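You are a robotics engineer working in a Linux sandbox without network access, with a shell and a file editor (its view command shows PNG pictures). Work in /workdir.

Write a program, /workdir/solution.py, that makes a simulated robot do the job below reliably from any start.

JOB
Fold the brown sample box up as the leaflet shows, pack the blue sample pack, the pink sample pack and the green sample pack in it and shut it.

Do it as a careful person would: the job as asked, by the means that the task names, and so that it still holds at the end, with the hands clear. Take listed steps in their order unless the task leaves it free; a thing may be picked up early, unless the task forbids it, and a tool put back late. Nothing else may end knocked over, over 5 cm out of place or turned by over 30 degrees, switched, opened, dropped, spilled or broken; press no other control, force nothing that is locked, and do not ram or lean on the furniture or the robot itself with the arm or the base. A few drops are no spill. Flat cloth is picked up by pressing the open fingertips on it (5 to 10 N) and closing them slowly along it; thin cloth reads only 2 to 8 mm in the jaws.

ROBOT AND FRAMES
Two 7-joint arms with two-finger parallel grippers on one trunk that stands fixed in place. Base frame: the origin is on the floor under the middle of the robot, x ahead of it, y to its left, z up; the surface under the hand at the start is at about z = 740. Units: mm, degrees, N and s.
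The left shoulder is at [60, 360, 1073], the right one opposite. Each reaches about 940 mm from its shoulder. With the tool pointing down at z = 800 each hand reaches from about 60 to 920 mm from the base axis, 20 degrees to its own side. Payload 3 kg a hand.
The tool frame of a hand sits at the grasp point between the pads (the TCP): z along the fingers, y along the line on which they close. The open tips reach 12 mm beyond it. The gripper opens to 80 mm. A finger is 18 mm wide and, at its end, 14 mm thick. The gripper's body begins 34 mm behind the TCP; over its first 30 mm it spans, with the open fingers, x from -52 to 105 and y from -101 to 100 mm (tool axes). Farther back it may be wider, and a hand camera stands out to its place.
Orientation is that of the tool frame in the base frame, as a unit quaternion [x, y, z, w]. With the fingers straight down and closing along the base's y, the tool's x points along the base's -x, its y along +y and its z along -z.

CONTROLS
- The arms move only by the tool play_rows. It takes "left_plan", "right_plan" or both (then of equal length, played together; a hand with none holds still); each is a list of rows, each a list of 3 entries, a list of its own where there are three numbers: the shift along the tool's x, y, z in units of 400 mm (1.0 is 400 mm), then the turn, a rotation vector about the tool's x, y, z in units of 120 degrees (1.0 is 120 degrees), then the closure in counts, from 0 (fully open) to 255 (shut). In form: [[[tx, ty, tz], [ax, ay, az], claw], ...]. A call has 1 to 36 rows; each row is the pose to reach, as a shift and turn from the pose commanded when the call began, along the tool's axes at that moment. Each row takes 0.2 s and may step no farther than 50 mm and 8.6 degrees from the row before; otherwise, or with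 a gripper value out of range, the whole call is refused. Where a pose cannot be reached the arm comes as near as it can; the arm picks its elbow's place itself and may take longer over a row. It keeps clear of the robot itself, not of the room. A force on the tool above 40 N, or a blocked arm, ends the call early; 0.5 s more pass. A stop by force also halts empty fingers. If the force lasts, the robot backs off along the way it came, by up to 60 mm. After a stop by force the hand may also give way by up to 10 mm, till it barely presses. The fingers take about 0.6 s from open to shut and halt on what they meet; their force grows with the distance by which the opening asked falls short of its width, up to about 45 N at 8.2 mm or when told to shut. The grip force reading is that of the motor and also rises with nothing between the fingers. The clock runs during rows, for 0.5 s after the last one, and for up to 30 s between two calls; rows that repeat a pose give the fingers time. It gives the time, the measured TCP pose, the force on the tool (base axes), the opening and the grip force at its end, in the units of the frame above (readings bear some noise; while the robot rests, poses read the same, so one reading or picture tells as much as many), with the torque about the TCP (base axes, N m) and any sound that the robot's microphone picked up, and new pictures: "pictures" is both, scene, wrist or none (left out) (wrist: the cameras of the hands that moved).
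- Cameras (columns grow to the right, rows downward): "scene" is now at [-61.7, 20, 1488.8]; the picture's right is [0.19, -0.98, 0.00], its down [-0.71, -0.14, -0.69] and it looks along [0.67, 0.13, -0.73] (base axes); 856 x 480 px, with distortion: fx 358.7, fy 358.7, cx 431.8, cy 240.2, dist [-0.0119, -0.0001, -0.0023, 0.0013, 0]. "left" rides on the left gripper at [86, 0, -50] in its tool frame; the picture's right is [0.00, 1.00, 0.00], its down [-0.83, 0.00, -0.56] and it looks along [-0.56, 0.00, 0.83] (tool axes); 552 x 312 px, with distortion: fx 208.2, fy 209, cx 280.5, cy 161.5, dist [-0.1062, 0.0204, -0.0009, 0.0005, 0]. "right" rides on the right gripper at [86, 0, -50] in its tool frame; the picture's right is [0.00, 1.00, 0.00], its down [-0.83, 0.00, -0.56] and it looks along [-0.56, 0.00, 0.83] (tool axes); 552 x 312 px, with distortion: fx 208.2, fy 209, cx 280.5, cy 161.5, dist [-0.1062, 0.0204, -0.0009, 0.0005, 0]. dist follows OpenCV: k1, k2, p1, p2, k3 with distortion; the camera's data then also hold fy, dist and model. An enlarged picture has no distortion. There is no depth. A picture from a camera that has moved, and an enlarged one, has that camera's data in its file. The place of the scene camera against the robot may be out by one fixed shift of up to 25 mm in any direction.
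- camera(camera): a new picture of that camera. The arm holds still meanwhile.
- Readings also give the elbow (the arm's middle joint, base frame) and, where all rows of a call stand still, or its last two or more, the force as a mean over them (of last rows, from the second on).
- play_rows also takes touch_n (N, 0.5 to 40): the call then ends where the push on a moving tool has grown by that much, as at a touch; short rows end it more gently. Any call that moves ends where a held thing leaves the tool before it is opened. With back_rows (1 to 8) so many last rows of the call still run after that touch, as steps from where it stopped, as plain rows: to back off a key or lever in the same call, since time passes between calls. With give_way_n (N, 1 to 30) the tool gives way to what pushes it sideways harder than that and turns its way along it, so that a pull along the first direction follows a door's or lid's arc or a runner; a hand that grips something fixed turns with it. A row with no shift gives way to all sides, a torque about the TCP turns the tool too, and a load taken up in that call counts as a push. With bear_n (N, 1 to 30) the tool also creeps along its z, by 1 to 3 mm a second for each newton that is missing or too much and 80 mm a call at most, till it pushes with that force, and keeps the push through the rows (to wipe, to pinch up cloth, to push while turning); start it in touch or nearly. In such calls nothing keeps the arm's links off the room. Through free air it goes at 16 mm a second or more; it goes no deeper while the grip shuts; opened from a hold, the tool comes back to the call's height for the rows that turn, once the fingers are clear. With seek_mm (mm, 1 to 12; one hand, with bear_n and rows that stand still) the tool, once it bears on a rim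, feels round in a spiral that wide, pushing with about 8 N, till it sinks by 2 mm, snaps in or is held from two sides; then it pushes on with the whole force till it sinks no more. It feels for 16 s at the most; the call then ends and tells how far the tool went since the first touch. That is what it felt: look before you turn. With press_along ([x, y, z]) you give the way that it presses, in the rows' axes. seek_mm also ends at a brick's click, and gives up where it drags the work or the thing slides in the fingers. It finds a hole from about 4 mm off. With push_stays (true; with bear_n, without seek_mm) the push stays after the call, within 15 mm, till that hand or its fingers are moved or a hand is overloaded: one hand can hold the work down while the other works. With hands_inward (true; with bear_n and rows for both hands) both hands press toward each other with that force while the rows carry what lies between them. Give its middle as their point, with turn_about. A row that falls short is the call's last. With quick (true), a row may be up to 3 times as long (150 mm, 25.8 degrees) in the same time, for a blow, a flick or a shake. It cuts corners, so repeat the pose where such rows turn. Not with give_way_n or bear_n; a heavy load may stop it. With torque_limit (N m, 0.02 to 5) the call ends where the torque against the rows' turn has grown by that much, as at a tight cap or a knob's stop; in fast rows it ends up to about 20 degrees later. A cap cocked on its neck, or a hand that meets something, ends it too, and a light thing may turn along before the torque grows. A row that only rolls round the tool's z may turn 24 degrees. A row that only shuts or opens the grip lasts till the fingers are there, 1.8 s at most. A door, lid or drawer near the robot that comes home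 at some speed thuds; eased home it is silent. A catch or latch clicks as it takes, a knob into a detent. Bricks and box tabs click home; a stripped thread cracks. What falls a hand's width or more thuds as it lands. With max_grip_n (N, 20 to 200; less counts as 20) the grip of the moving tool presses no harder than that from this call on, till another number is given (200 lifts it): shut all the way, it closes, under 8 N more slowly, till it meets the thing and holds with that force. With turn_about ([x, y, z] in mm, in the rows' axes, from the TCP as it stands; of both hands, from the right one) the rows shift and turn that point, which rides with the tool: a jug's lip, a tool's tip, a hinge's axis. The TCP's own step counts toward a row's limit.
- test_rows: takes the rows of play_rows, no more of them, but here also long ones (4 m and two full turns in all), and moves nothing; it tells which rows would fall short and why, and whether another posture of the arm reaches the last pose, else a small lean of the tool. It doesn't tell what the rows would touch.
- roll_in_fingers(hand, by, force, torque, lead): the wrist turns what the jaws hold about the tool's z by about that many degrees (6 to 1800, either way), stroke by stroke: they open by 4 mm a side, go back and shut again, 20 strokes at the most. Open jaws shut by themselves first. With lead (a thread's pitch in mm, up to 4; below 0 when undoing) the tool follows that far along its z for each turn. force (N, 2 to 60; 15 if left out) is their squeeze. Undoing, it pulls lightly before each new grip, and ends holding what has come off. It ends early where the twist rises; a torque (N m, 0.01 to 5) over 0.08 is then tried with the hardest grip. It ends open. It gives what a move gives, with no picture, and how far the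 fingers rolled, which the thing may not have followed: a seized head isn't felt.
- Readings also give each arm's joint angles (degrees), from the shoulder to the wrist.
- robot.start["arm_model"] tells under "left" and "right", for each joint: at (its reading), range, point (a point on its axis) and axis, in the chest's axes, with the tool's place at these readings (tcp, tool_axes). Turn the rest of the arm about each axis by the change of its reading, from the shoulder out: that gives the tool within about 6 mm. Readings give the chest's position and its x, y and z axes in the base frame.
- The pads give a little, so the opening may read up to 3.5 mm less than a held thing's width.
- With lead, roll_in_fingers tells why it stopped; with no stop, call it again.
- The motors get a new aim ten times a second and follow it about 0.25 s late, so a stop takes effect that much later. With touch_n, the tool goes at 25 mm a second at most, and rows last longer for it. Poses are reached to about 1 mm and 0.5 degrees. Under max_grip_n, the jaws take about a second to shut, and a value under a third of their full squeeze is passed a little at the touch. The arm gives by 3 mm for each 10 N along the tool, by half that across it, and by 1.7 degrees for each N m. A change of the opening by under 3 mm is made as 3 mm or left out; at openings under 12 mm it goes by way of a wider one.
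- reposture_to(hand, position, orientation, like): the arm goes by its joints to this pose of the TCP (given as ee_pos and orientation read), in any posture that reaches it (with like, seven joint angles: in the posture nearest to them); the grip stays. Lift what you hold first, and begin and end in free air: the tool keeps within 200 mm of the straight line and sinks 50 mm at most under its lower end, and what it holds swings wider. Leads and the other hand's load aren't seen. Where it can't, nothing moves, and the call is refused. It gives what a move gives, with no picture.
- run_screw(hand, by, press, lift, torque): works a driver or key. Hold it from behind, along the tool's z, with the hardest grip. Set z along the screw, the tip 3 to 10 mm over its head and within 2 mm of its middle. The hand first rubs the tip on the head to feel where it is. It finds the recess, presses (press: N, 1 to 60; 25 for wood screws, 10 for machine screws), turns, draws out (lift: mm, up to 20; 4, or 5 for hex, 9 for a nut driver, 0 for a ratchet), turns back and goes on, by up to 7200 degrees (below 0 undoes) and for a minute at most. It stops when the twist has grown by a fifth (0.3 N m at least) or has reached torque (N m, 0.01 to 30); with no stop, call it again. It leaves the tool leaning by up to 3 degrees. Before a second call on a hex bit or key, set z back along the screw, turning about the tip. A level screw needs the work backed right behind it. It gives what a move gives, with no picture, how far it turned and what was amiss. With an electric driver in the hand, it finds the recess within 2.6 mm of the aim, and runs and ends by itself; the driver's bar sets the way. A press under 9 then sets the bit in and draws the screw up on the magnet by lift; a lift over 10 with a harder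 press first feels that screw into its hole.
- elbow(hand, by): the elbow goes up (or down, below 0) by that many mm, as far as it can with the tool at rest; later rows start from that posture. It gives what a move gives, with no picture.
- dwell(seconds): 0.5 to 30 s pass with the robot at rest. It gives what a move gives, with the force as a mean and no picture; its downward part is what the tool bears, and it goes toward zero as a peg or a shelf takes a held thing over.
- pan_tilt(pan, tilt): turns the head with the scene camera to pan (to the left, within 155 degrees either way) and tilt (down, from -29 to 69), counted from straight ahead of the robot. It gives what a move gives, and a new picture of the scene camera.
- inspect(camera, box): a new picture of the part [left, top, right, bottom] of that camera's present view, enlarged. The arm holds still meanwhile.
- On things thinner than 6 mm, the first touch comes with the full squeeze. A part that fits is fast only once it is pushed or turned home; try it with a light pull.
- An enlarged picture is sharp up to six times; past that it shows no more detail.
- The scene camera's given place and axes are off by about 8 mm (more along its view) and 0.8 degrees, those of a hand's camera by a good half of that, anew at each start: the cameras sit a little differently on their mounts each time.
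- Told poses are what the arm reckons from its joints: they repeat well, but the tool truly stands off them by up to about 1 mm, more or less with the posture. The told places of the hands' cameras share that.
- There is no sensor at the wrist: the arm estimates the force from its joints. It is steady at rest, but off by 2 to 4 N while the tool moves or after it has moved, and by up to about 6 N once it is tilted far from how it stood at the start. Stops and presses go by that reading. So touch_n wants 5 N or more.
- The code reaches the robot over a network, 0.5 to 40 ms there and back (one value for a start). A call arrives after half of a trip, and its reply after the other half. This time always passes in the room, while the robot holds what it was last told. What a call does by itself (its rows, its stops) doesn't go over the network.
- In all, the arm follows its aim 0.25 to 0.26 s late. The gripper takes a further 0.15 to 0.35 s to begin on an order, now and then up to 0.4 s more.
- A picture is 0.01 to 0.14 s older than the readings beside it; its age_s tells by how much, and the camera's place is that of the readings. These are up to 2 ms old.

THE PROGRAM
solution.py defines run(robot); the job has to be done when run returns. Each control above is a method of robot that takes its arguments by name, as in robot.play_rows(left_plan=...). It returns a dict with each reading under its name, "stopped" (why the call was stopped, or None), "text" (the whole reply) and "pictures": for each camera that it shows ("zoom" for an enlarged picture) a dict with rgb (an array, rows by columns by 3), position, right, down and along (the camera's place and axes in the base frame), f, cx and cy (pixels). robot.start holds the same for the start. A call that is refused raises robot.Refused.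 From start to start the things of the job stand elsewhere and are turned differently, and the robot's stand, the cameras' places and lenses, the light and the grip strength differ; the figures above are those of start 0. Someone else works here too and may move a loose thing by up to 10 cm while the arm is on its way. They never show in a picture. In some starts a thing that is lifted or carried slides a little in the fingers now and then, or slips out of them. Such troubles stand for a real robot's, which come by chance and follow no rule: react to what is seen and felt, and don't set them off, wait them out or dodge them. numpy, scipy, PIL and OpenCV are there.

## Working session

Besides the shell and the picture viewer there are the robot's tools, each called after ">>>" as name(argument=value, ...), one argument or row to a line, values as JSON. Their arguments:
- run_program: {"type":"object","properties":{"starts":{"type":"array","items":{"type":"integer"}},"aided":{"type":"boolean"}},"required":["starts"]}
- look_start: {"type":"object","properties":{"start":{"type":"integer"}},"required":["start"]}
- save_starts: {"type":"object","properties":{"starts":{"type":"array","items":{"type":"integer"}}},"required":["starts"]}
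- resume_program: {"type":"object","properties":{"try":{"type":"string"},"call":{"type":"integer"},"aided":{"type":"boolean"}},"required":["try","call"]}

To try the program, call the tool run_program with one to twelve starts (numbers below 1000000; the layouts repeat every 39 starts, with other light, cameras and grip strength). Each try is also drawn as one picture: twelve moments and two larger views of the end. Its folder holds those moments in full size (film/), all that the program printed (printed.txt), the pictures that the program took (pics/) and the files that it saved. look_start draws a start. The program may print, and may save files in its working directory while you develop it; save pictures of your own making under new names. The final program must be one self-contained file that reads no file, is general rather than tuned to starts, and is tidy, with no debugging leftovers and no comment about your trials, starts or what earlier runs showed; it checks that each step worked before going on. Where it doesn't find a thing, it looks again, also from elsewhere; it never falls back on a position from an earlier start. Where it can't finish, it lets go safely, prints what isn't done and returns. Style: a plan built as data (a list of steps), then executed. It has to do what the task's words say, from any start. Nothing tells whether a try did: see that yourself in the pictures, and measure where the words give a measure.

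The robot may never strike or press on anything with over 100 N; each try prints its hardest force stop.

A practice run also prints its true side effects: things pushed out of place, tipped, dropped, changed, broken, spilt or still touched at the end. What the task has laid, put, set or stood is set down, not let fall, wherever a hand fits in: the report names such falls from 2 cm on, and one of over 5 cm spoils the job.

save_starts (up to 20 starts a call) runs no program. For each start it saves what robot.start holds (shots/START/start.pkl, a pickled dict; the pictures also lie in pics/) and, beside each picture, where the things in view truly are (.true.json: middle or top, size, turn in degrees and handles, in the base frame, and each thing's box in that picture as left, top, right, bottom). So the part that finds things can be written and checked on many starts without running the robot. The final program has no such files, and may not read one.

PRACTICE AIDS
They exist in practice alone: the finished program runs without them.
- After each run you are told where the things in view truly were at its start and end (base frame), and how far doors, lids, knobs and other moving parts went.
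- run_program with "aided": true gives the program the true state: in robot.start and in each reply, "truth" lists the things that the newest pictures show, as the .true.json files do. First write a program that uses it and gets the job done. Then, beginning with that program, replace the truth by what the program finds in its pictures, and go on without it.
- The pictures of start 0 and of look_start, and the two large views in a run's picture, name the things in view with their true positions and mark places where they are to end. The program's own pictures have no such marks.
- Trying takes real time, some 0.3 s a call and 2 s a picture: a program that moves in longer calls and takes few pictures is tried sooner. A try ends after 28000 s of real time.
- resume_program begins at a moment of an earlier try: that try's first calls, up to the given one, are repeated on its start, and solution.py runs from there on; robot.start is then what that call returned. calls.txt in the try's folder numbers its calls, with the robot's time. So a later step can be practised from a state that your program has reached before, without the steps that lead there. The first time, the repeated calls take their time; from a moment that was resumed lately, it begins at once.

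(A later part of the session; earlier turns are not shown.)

```bash
cd /workdir; ls; cat mk; wc -l src/*; cat src/a_base.py
```

```text
L
__pycache__
arm.py
dev
dump.py
feas.py
geo.py
m.png
mk
mont.py
pics
prof.py
rect.py
runs
shots
solution.py
src
start0
stats.py
#!/bin/bash
# usage: ./mk eyesfile 'python settings'
cd /workdir; cat src/a_base.py src/$1.py src/c_job.py src/z_debug.py > solution.py
echo "SAVE=True; VERBOSE=(); FROM=[None]; UNTIL=None" >> solution.py; echo "$2" >> solution.py; python3 -m py_compile solution.py
  276 src/a_base.py
   49 src/b_truth.py
  625 src/c_job.py
   67 src/z_debug.py
 1017 total
"""Folds a flat mailer box up, packs three sample packs in it and shuts it.

Lengths are in mm and angles in degrees.  The box frame has its origin on the table under the
middle of the box's floor, y toward the lid and z up.  The box is worked on with the lid to the
robot's right, so that its +x side is the near one.
"""
from collections import namedtuple
from functools import partial

import cv2
import numpy as np
from scipy.spatial.transform import Rotation

TABLE = 740.0                 # height of the table top
CARD = 2.7                    # thickness of the card
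PACK = (104.0, 40.0, 18.0)
COLOURS = ('blue', 'pink', 'green')

# The blank, as distances from the middle of the floor or between creases.
SIDE_X, END_Y, EAR_Y, WING_X = 91.5, 81.6, 78.2, 87.0
WALL, WALL_TOP, INNER_WALL, LID, FLAP, WING = 48.1, 6.8, 47.2, 153.0, 39.4, 39.5

# The hands.
HANDS = ('left', 'right')
TIP, FINGER, HALF_PAD = 11.7, 14.0, 9.0   # tip beyond the TCP, its thickness and half its width
SHOULDER = {'left': (60.0, 360.0), 'right': (60.0, -360.0)}
REST_JOINTS = [-115.6, 49.4, 96.0, 144.3, -59.5, 61.2, -67.3]   # elbow out, clear of the view


class Trouble(Exception):
    """A step could not go on as planned."""


# ---------------------------------------------------------------------------------- geometry

def vec(*values):
    return np.array(values, float)


def unit(v):
    return np.asarray(v, float) / np.linalg.norm(v)


def heading(angle):
    return vec(np.cos(np.radians(angle)), np.sin(np.radians(angle)))


def wrap(angle, period=360):
    return (angle + period / 2) % period - period / 2


def turn(axis, angle):
    return Rotation.from_rotvec(unit(axis) * np.radians(angle)).as_matrix()


def angle_between(a, b):
    return np.degrees(Rotation.from_matrix(a.T @ b).magnitude())


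def axes(z, x):
    """The orientation with this z axis and its x axis as near to x as can be."""
    z = unit(z)
    x = unit(x - z * np.dot(x, z))
    return np.column_stack([x, np.cross(z, x), z])


def sweep(first, last, step):
    """Evenly spaced values from first to last, at most step apart."""
    return np.linspace(first, last, int(np.ceil(abs(last - first) / step)) + 1)


UP = vec(0, 0, 1)
DOWNWARD = axes(-UP, vec(-1, 0, 0))


class Pose(namedtuple('Pose', 'p R gap')):
    """Place and orientation of a TCP, and the opening of its jaws."""

    def moved(self, shift):
        return self._replace(p=self.p + shift)

    def raised(self, height):
        return self.moved(UP * height)

    def opened(self, gap):
        return self._replace(gap=gap)


class Frame:
    """A place on the table and a turn about the vertical."""

    def __init__(self, x, y, yaw):
        self.x, self.y, self.yaw = x, y, yaw
        self.origin, self.R = vec(x, y, TABLE), turn(UP, yaw)

    def to_base(self, points):
        return self.origin + np.asarray(points, float) @ self.R.T

    def to_local(self, points):
        return (np.asarray(points, float) - self.origin) @ self.R

    def tool(self, tip, z, x, gap=0):
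        """The pose with the middle of the fingertips at tip; all given in this frame."""
        return Pose(self.to_base(tip - unit(z) * TIP), self.R @ axes(z, x), gap)

    def toward(self, other, share):
        return Frame(*(vec(self.x, self.y) * (1 - share) + vec(other.x, other.y) * share),
                     self.yaw + wrap(other.yaw - self.yaw) * share)

    def near(self, other, distance, angle):
        return (np.linalg.norm(self.origin - other.origin) < distance
                and abs(wrap(self.yaw - other.yaw)) < angle)


# -------------------------------------------------------------------------------------- arms

def rest_pose(hand, gap):
    side = 1 if hand == 'left' else -1
    return Pose(vec(470, 500 * side, 930), turn(UP, -90 * side) @ DOWNWARD, gap)


def yaw_and_tilt(R, hand):
    """Splits an orientation into a turn within this wrist's range and a tilt vector."""
    axis = np.cross(-UP, R[:, 2])
    size = np.linalg.norm(axis)
    tilt = axis * np.arctan2(size, -R[2, 2]) / max(size, 1e-9)
    x = Rotation.from_rotvec(-tilt).apply(R[:, 0])
    middle = -90 if hand == 'left' else 90
    return middle + wrap(np.degrees(np.arctan2(-x[1], -x[0])) - middle), tilt


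def between(a, b, share):
    rotvec = Rotation.from_matrix(a.R.T @ b.R).as_rotvec()
    return Pose(a.p + (b.p - a.p) * share, a.R @ Rotation.from_rotvec(rotvec * share).as_matrix(), b.gap)


def row(start, pose):
    rotvec = Rotation.from_matrix(start.R.T @ pose.R).as_rotvec()
    return [(start.R.T @ (pose.p - start.p) / 400).tolist(), (np.degrees(rotvec) / 120).tolist(),
            int(round(255 * (1 - np.clip(pose.gap, 0, 80) / 80)))]


class Arms:
    """Moves the hands through poses given in the base frame."""

    def __init__(self, robot):
        self.robot, self.readings, self.clicks = robot, dict(robot.start), 0
        self.aim = {hand: self.measured(hand) for hand in HANDS}
        self.aim_is_exact = dict.fromkeys(HANDS, False)

    def call(self, control, **arguments):
        try:
            reply = getattr(self.robot, control)(**arguments)
        except self.robot.Refused as refusal:
            raise Trouble(f'{control} was refused: {refusal}')
        self.readings.update(reply)
        self.clicks += sum(line.count('click') for line in reply['text'].split('\n') if 'heard' in line)
        return reply

    def measured(self, hand):
        R = Rotation.from_quat(self.readings[hand + '_orientation']).as_matrix()
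        return Pose(vec(*self.readings[hand + '_ee_pos']), R, self.width(hand))

    def width(self, hand):
        return self.readings[hand + '_grip_width']

    def force(self, hand):
        return vec(*self.readings[hand + '_wrist_force'])

    def wait(self, seconds):
        self.call('dwell', seconds=seconds)

    def move(self, paths, step=45.0, **options):
        """Runs each hand along its list of poses, in rows of at most step mm."""
        rows, last = [], self.aim
        for poses in zip(*paths.values()):
            goal = dict(zip(paths, poses))
            count = max(max(np.linalg.norm(goal[h].p - last[h].p) / step,
                            angle_between(last[h].R, goal[h].R) / 8, 1) for h in goal)
            shares = np.linspace(0, 1, int(np.ceil(count)) + 1)[1:]
            rows += [{h: between(last[h], goal[h], share) for h in goal} for share in shares]
            last = goal
        while rows:
            count = 1
            while count < min(36, len(rows)) and all(
                    angle_between(self.aim[h].R, rows[count][h].R) < 115 for h in paths):
                count += 1
            batch, rows = rows[:count], rows[count:]
            plans = {h + '_plan': [row(self.aim[h], r[h]) for r in batch] for h in paths}
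            reply = self.call('play_rows', **plans, **options)
            self.aim = {**self.aim, **batch[-1]}
            short = [line for line in reply['text'].split('\n') if 'out of reach' in line]
            if reply['stopped'] or short:
                for hand in paths:
                    self.aim[hand] = self.measured(hand).opened(self.aim[hand].gap)
                    self.aim_is_exact[hand] = False
                why = reply['stopped'] or short[0]
                if 'held thing left' not in why:
                    raise Trouble(why)
                self.move({h: [batch[-1][h]] for h in paths}, step=min(step, 10), **options)

    def go(self, hand, *poses, **options):
        self.move({hand: poses}, **options)

    def grip(self, hand, gap, **options):
        self.go(hand, self.aim[hand].opened(gap), **options)

    def feel(self, hand, goal, force):
        """Goes straight toward goal; tells whether it touched something on the way."""
        start = self.aim[hand]
        try:
            self.go(hand, goal, step=5, touch_n=force)
        except Trouble as trouble:
            if 'as much as was asked' not in str(trouble):
                raise
            way = unit(goal.p - start.p)
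            self.aim[hand] = goal._replace(p=start.p + way * (way @ (self.aim[hand].p - start.p)))
            return True
        return False

    def bear(self, hand, force, free):
        """Presses down with this force; free is the force read before the touch."""
        for _ in range(4):
            missing = force - (self.force(hand) - free)[2]
            if abs(missing) < 1.5:
                break
            self.go(hand, self.aim[hand].raised(-np.clip(missing / 2.6, -6, 6)), step=2)

    def travel(self, goals, height=110):
        """Rises to at least this height over the table, crosses over and comes down at the goals."""
        ends = {h: (yaw_and_tilt(self.aim[h].R, h), yaw_and_tilt(goals[h].R, h)) for h in goals}
        count = max(int(abs(b[0] - a[0]) // 30) + 1 for a, b in ends.values())
        paths = {}
        for hand, goal in goals.items():
            start, ((yaw0, tilt0), (yaw1, tilt1)) = self.aim[hand], ends[hand]
            z = max(TABLE + height, start.p[2], goal.p[2])
            a, b = vec(*start.p[:2], z), vec(*goal.p[:2], z)
            paths[hand] = [start._replace(p=a)]
            for k in np.linspace(0, 1, count + 1)[1:]:
                tilt = Rotation.from_rotvec(tilt0 + (tilt1 - tilt0) * k).as_matrix()
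                R = tilt @ turn(UP, yaw0 + (yaw1 - yaw0) * k) @ DOWNWARD
                paths[hand].append(Pose(a + (b - a) * k, R, goal.gap))
            paths[hand].append(goal)
        self.move(paths)

    def settle(self, hand):
        """Goes to the rest pose by the joints, which also makes the aim exact again."""
        pose = rest_pose(hand, self.aim[hand].gap)
        self.call('reposture_to', hand=hand, position=pose.p.tolist(), like=REST_JOINTS,
                  orientation=Rotation.from_matrix(pose.R).as_quat().tolist())
        self.aim[hand], self.aim_is_exact[hand] = pose, True

    def park(self, *hands):
        hands = hands or HANDS
        goals = {h: rest_pose(h, self.aim[h].gap) for h in hands}
        away = {h: goal for h, goal in goals.items() if np.linalg.norm(goal.p - self.aim[h].p) > 1}
        if away:
            self.travel(away)
        for hand in hands:
            bent = np.abs(np.subtract(self.readings[hand + '_joint angles'], REST_JOINTS)).max()
            if bent > 8 or not self.aim_is_exact[hand]:
                self.settle(hand)

    def let_go(self):
        """Opens jaws that hold something, draws both hands back along their fingers and parks them."""
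        for hand in HANDS:
            if 1.5 < self.width(hand) < 45:
                self.grip(hand, self.width(hand) + 10)
        for hand in sorted(HANDS, key=lambda h: -self.aim[h].p[2]):
            pose = self.aim[hand]
            if np.linalg.norm(pose.p - rest_pose(hand, 0).p) > 1:
                self.go(hand, pose.moved(-pose.R[:, 2] * 50), step=15)
                self.travel({hand: rest_pose(hand, pose.gap)}, height=230)
        self.park()
```

```bash
cd /workdir; cat src/b_truth.py; cat src/z_debug.py; cat L
```

```text
def project(camera, points):
    d = np.asarray(points, float) - camera['position']
    depth = d @ camera['along']
    x, y = d @ camera['right'] / depth, d @ camera['down'] / depth
    if 'dist' in camera:
        k1, k2, p1, p2, k3 = camera['dist']
        r2 = x * x + y * y
        q = 1 + k1 * r2 + k2 * r2 ** 2 + k3 * r2 ** 3
        x, y = x * q + 2 * p1 * x * y + p2 * (r2 + 2 * x * x), y * q + p1 * (r2 + 2 * y * y) + 2 * p2 * x * y
    return np.stack([x * camera['f'] + camera['cx'], y * camera.get('fy', camera['f']) + camera['cy']], -1)

NAMES={'right side':'near side','left side':'far side','right front ear':'near front ear','left front ear':'far front ear','right back ear':'near back ear','left back ear':'far back ear',
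 'right lid wing':'near wing','left lid wing':'far wing','lid flap':'flap'}
class Eyes:
    def __init__(s, arms):
        s.arms=arms; s.angles={}; s.packs={}; s.box=None
    def survey(s):
        s.arms.call('pan_tilt',pan=-4,tilt=48)
        r=s.arms.call('camera',camera='scene'); c=s.scene=r['pictures']['scene']; s.look()
        Y,X=np.meshgrid(np.arange(700,-900,-2.),np.arange(150,1000,2.))
        uv=project(c,np.stack([X,Y,X*0+740],-1)).astype('f4')
        o=cv2.remap(c['rgb'].astype('f4'),uv[...,0],uv[...,1],cv2.INTER_LINEAR)+1
        g=np.log(cv2.GaussianBlur(o,(0,0),1.5))@vec(-.75,1,-.25)
        pr=np.percentile(g[:,(Y[0]>-600)&(Y[0]<250)],75,axis=1); i=np.argmax(pr[8:250]-pr[:242])+4; s.edge=X[i,0]+14
        pr=np.median(g[i+10:i+200],axis=0); pr=np.minimum(pr,np.median(pr[250:600][pr[250:600]>np.percentile(pr[250:600],60)])); j=np.argmax(pr>(np.median(pr[:40])+pr.max())/2); s.left=Y[0,j]
        for t in r['truth']:
            if t['name']=='brown sample box':
                p=project(c,t['centre'])
    def take(s):
        tr=TRUTH
        b=tr['brown sample box']; s.box=Frame(*b['centre'][:2],b['yaw'])
        for n,t in tr.items():
            if 'now' in t: n=n.replace('brown sample box ',''); s.angles[NAMES.get(n,n)]=t['now']
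        for c in COLOURS:
            t=tr.get(c+' sample pack')
            if t: s.packs[c]=Frame(*t['centre'][:2],t['yaw']); s.packs[c].z=t['centre'][2]-TABLE
    def look(s):
        s.arms.call('camera',camera='scene'); s.take()
        u=project(s.scene,s.box.to_base((0,60,30))); w=125
        s.arms.call('inspect',camera='scene',box=[int(v) for v in (u[0]-w,u[1]-w*.56,u[0]+w,u[1]+w*.56)]); s.take()
    def box_in_place(s):
        b=s.box; s.look(); return b.near(s.box,4,2)
    def find_packs(s):
        s.arms.call('camera',camera='scene'); s.take()
    def pack_below(s,hand,colour):
        s.arms.call('camera',camera=hand); s.arms.call('camera',camera='scene'); s.take(); return s.packs[colour]
    def pack_in_hand(s,hand,colour):
        return s.pack_below(hand,colour)

# ======== debug overlay
import pickle as _pk, os as _os, traceback as _tb
np.set_printoptions(precision=1,suppress=True,linewidth=200)
TRUTH={}; _LOG=open('log.txt','w'); _PICS=[]; _J=[None]
def log(*a): print(*a,file=_LOG,flush=True)
_NAMES={'right side':'near side','left side':'far side','right front ear':'near front ear','left front ear':'far front ear','right back ear':'near back ear','left back ear':'far back ear',
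 'right lid wing':'near wing','left lid wing':'far wing','lid flap':'flap'}
_ORD=['near side','far side','near front ear','far front ear','near back ear','far back ear','front wall','wall top','inner wall','near wing','far wing','flap','back wall','lid']
_ab=lambda n:''.join(w[0] for w in n.split()).upper()
def _tang():
    o={}
    for n,t in TRUTH.items():
        if 'now' in t: n=n.replace('brown sample box ',''); o[_NAMES.get(n,n)]=t['now']
    return o
def _state():
    b=TRUTH.get('brown sample box'); a=_tang()
    if not b: return ''
    return f"box({b['centre'][0]:.0f},{b['centre'][1]:.0f},{b['yaw']%360:.0f}"+(f",t{b['tilt']}" if b.get('tilt') else '')+") "+' '.join(f"{_ab(n)}{a[n]:.0f}" for n in _ORD if abs(a.get(n,0))>2)
def _packs():
    b=TRUTH.get('brown sample box'); o=''
    if not b: return ''
    B=Frame(*b['centre'][:2],b['yaw'])
    for c in COLOURS:
        t=TRUTH.get(c+' sample pack')
        if t: p=B.to_local(t['centre']); o+=f" {c[0]}({p[0]:.0f},{p[1]:.0f},{p[2]:.0f},{wrap(t['yaw']-B.yaw,180):.0f}"+(f",t{t['tilt']}" if t.get('tilt') else '')+")"
    return o
_call=Arms.call; _N=[0]
def _dcall(s,control,**kw):
    _N[0]+=1
    if not TRUTH:
        for t in s.robot.start.get('truth') or []: TRUTH[t['name']]=t
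    r=_call(s,control,**kw)
    for t in r.get('truth') or []: TRUTH[t['name']]=dict(t,n=_N[0])
    if r.get('pictures') and SAVE:
        _pk.dump(dict(control=control,kw={k:v for k,v in kw.items() if 'plan' not in k},pictures={k:{a:(cv2.imencode('.png',b)[1] if a=='rgb' else b) for a,b in c.items()} for k,c in r['pictures'].items()},truth=dict(TRUTH),n=_N[0],step=_STEP[0],aim={h:tuple(s.aim[h]) for h in HANDS},read={k:v for k,v in s.readings.items() if k.startswith(('left_','right_'))}),open(f'p{_N[0]:04d}.pkl','wb'))
    ex=[l[:200] for l in r['text'].split('\n') if any(w in l for w in('heard','leant','out of reach'))]
    if r['stopped'] and 'as much as' not in r['stopped']: ex.append(r['stopped'][:120])
    if ex: log('   !',_N[0],*ex)
    if VERBOSE and any(v in _STEP[0] for v in VERBOSE) and control=='play_rows':
        B=_J[0].eyes.box; f=lambda v:'['+' '.join(f'{x:.1f}' for x in v)+']'
        log('     ',_N[0],*[f"{h[0].upper()}{f(B.to_local(s.measured(h).p))} f{f(B.R.T@s.force(h))} w{s.width(h):.0f}" for h in HANDS if h+'_plan' in kw],_state() if r.get('truth') else '')
    return r
Arms.call=_dcall; _STEP=['start']
_carry=carry_out
def carry_out(job,step):
    _J[0]=job; _STEP[0]=step.what
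    if FROM[0] and FROM[0] not in step.what: return True
    FROM[0]=None
    if UNTIL and UNTIL in step.what: return False
    act=step.act
    def a(k):
        log(f"{_N[0]} t{job.arms.readings['clock']:.0f} {step.what}"+(f' #{k+1}' if k else ''),('<- '+_state()+(_packs() if 'pack' in step.what else '')) if k else '')
        try: act(k)
        except Trouble as e: log('   TROUBLE',str(e)[:200]); raise
    ok=_carry(job,step._replace(act=a))
    log('   ','ok' if ok else 'FAILED',_state(),_packs() if any(w in step.what for w in('pack','lid')) else '',_cmp(job))
    return ok
def _cmp(job): return ''
_cs=Job.choose_station
def _dcs(s):
    _cs(s); log(f'edge {s.eyes.edge:.0f} left {s.eyes.left:.0f} station {s.station.x:.0f} {s.station.y:.0f}',_state(),_packs())
Job.choose_station=_dcs
_run=run
def run(robot):
    try: _run(robot)
    except Exception: log(_tb.format_exc()); raise
    log('end',_N[0])
#!/bin/bash
for d in $(ls -d /workdir/runs/* | tail -${1:-1}); do echo "== $d"; cut -c1-${2:-220} $d/log.txt; done
```

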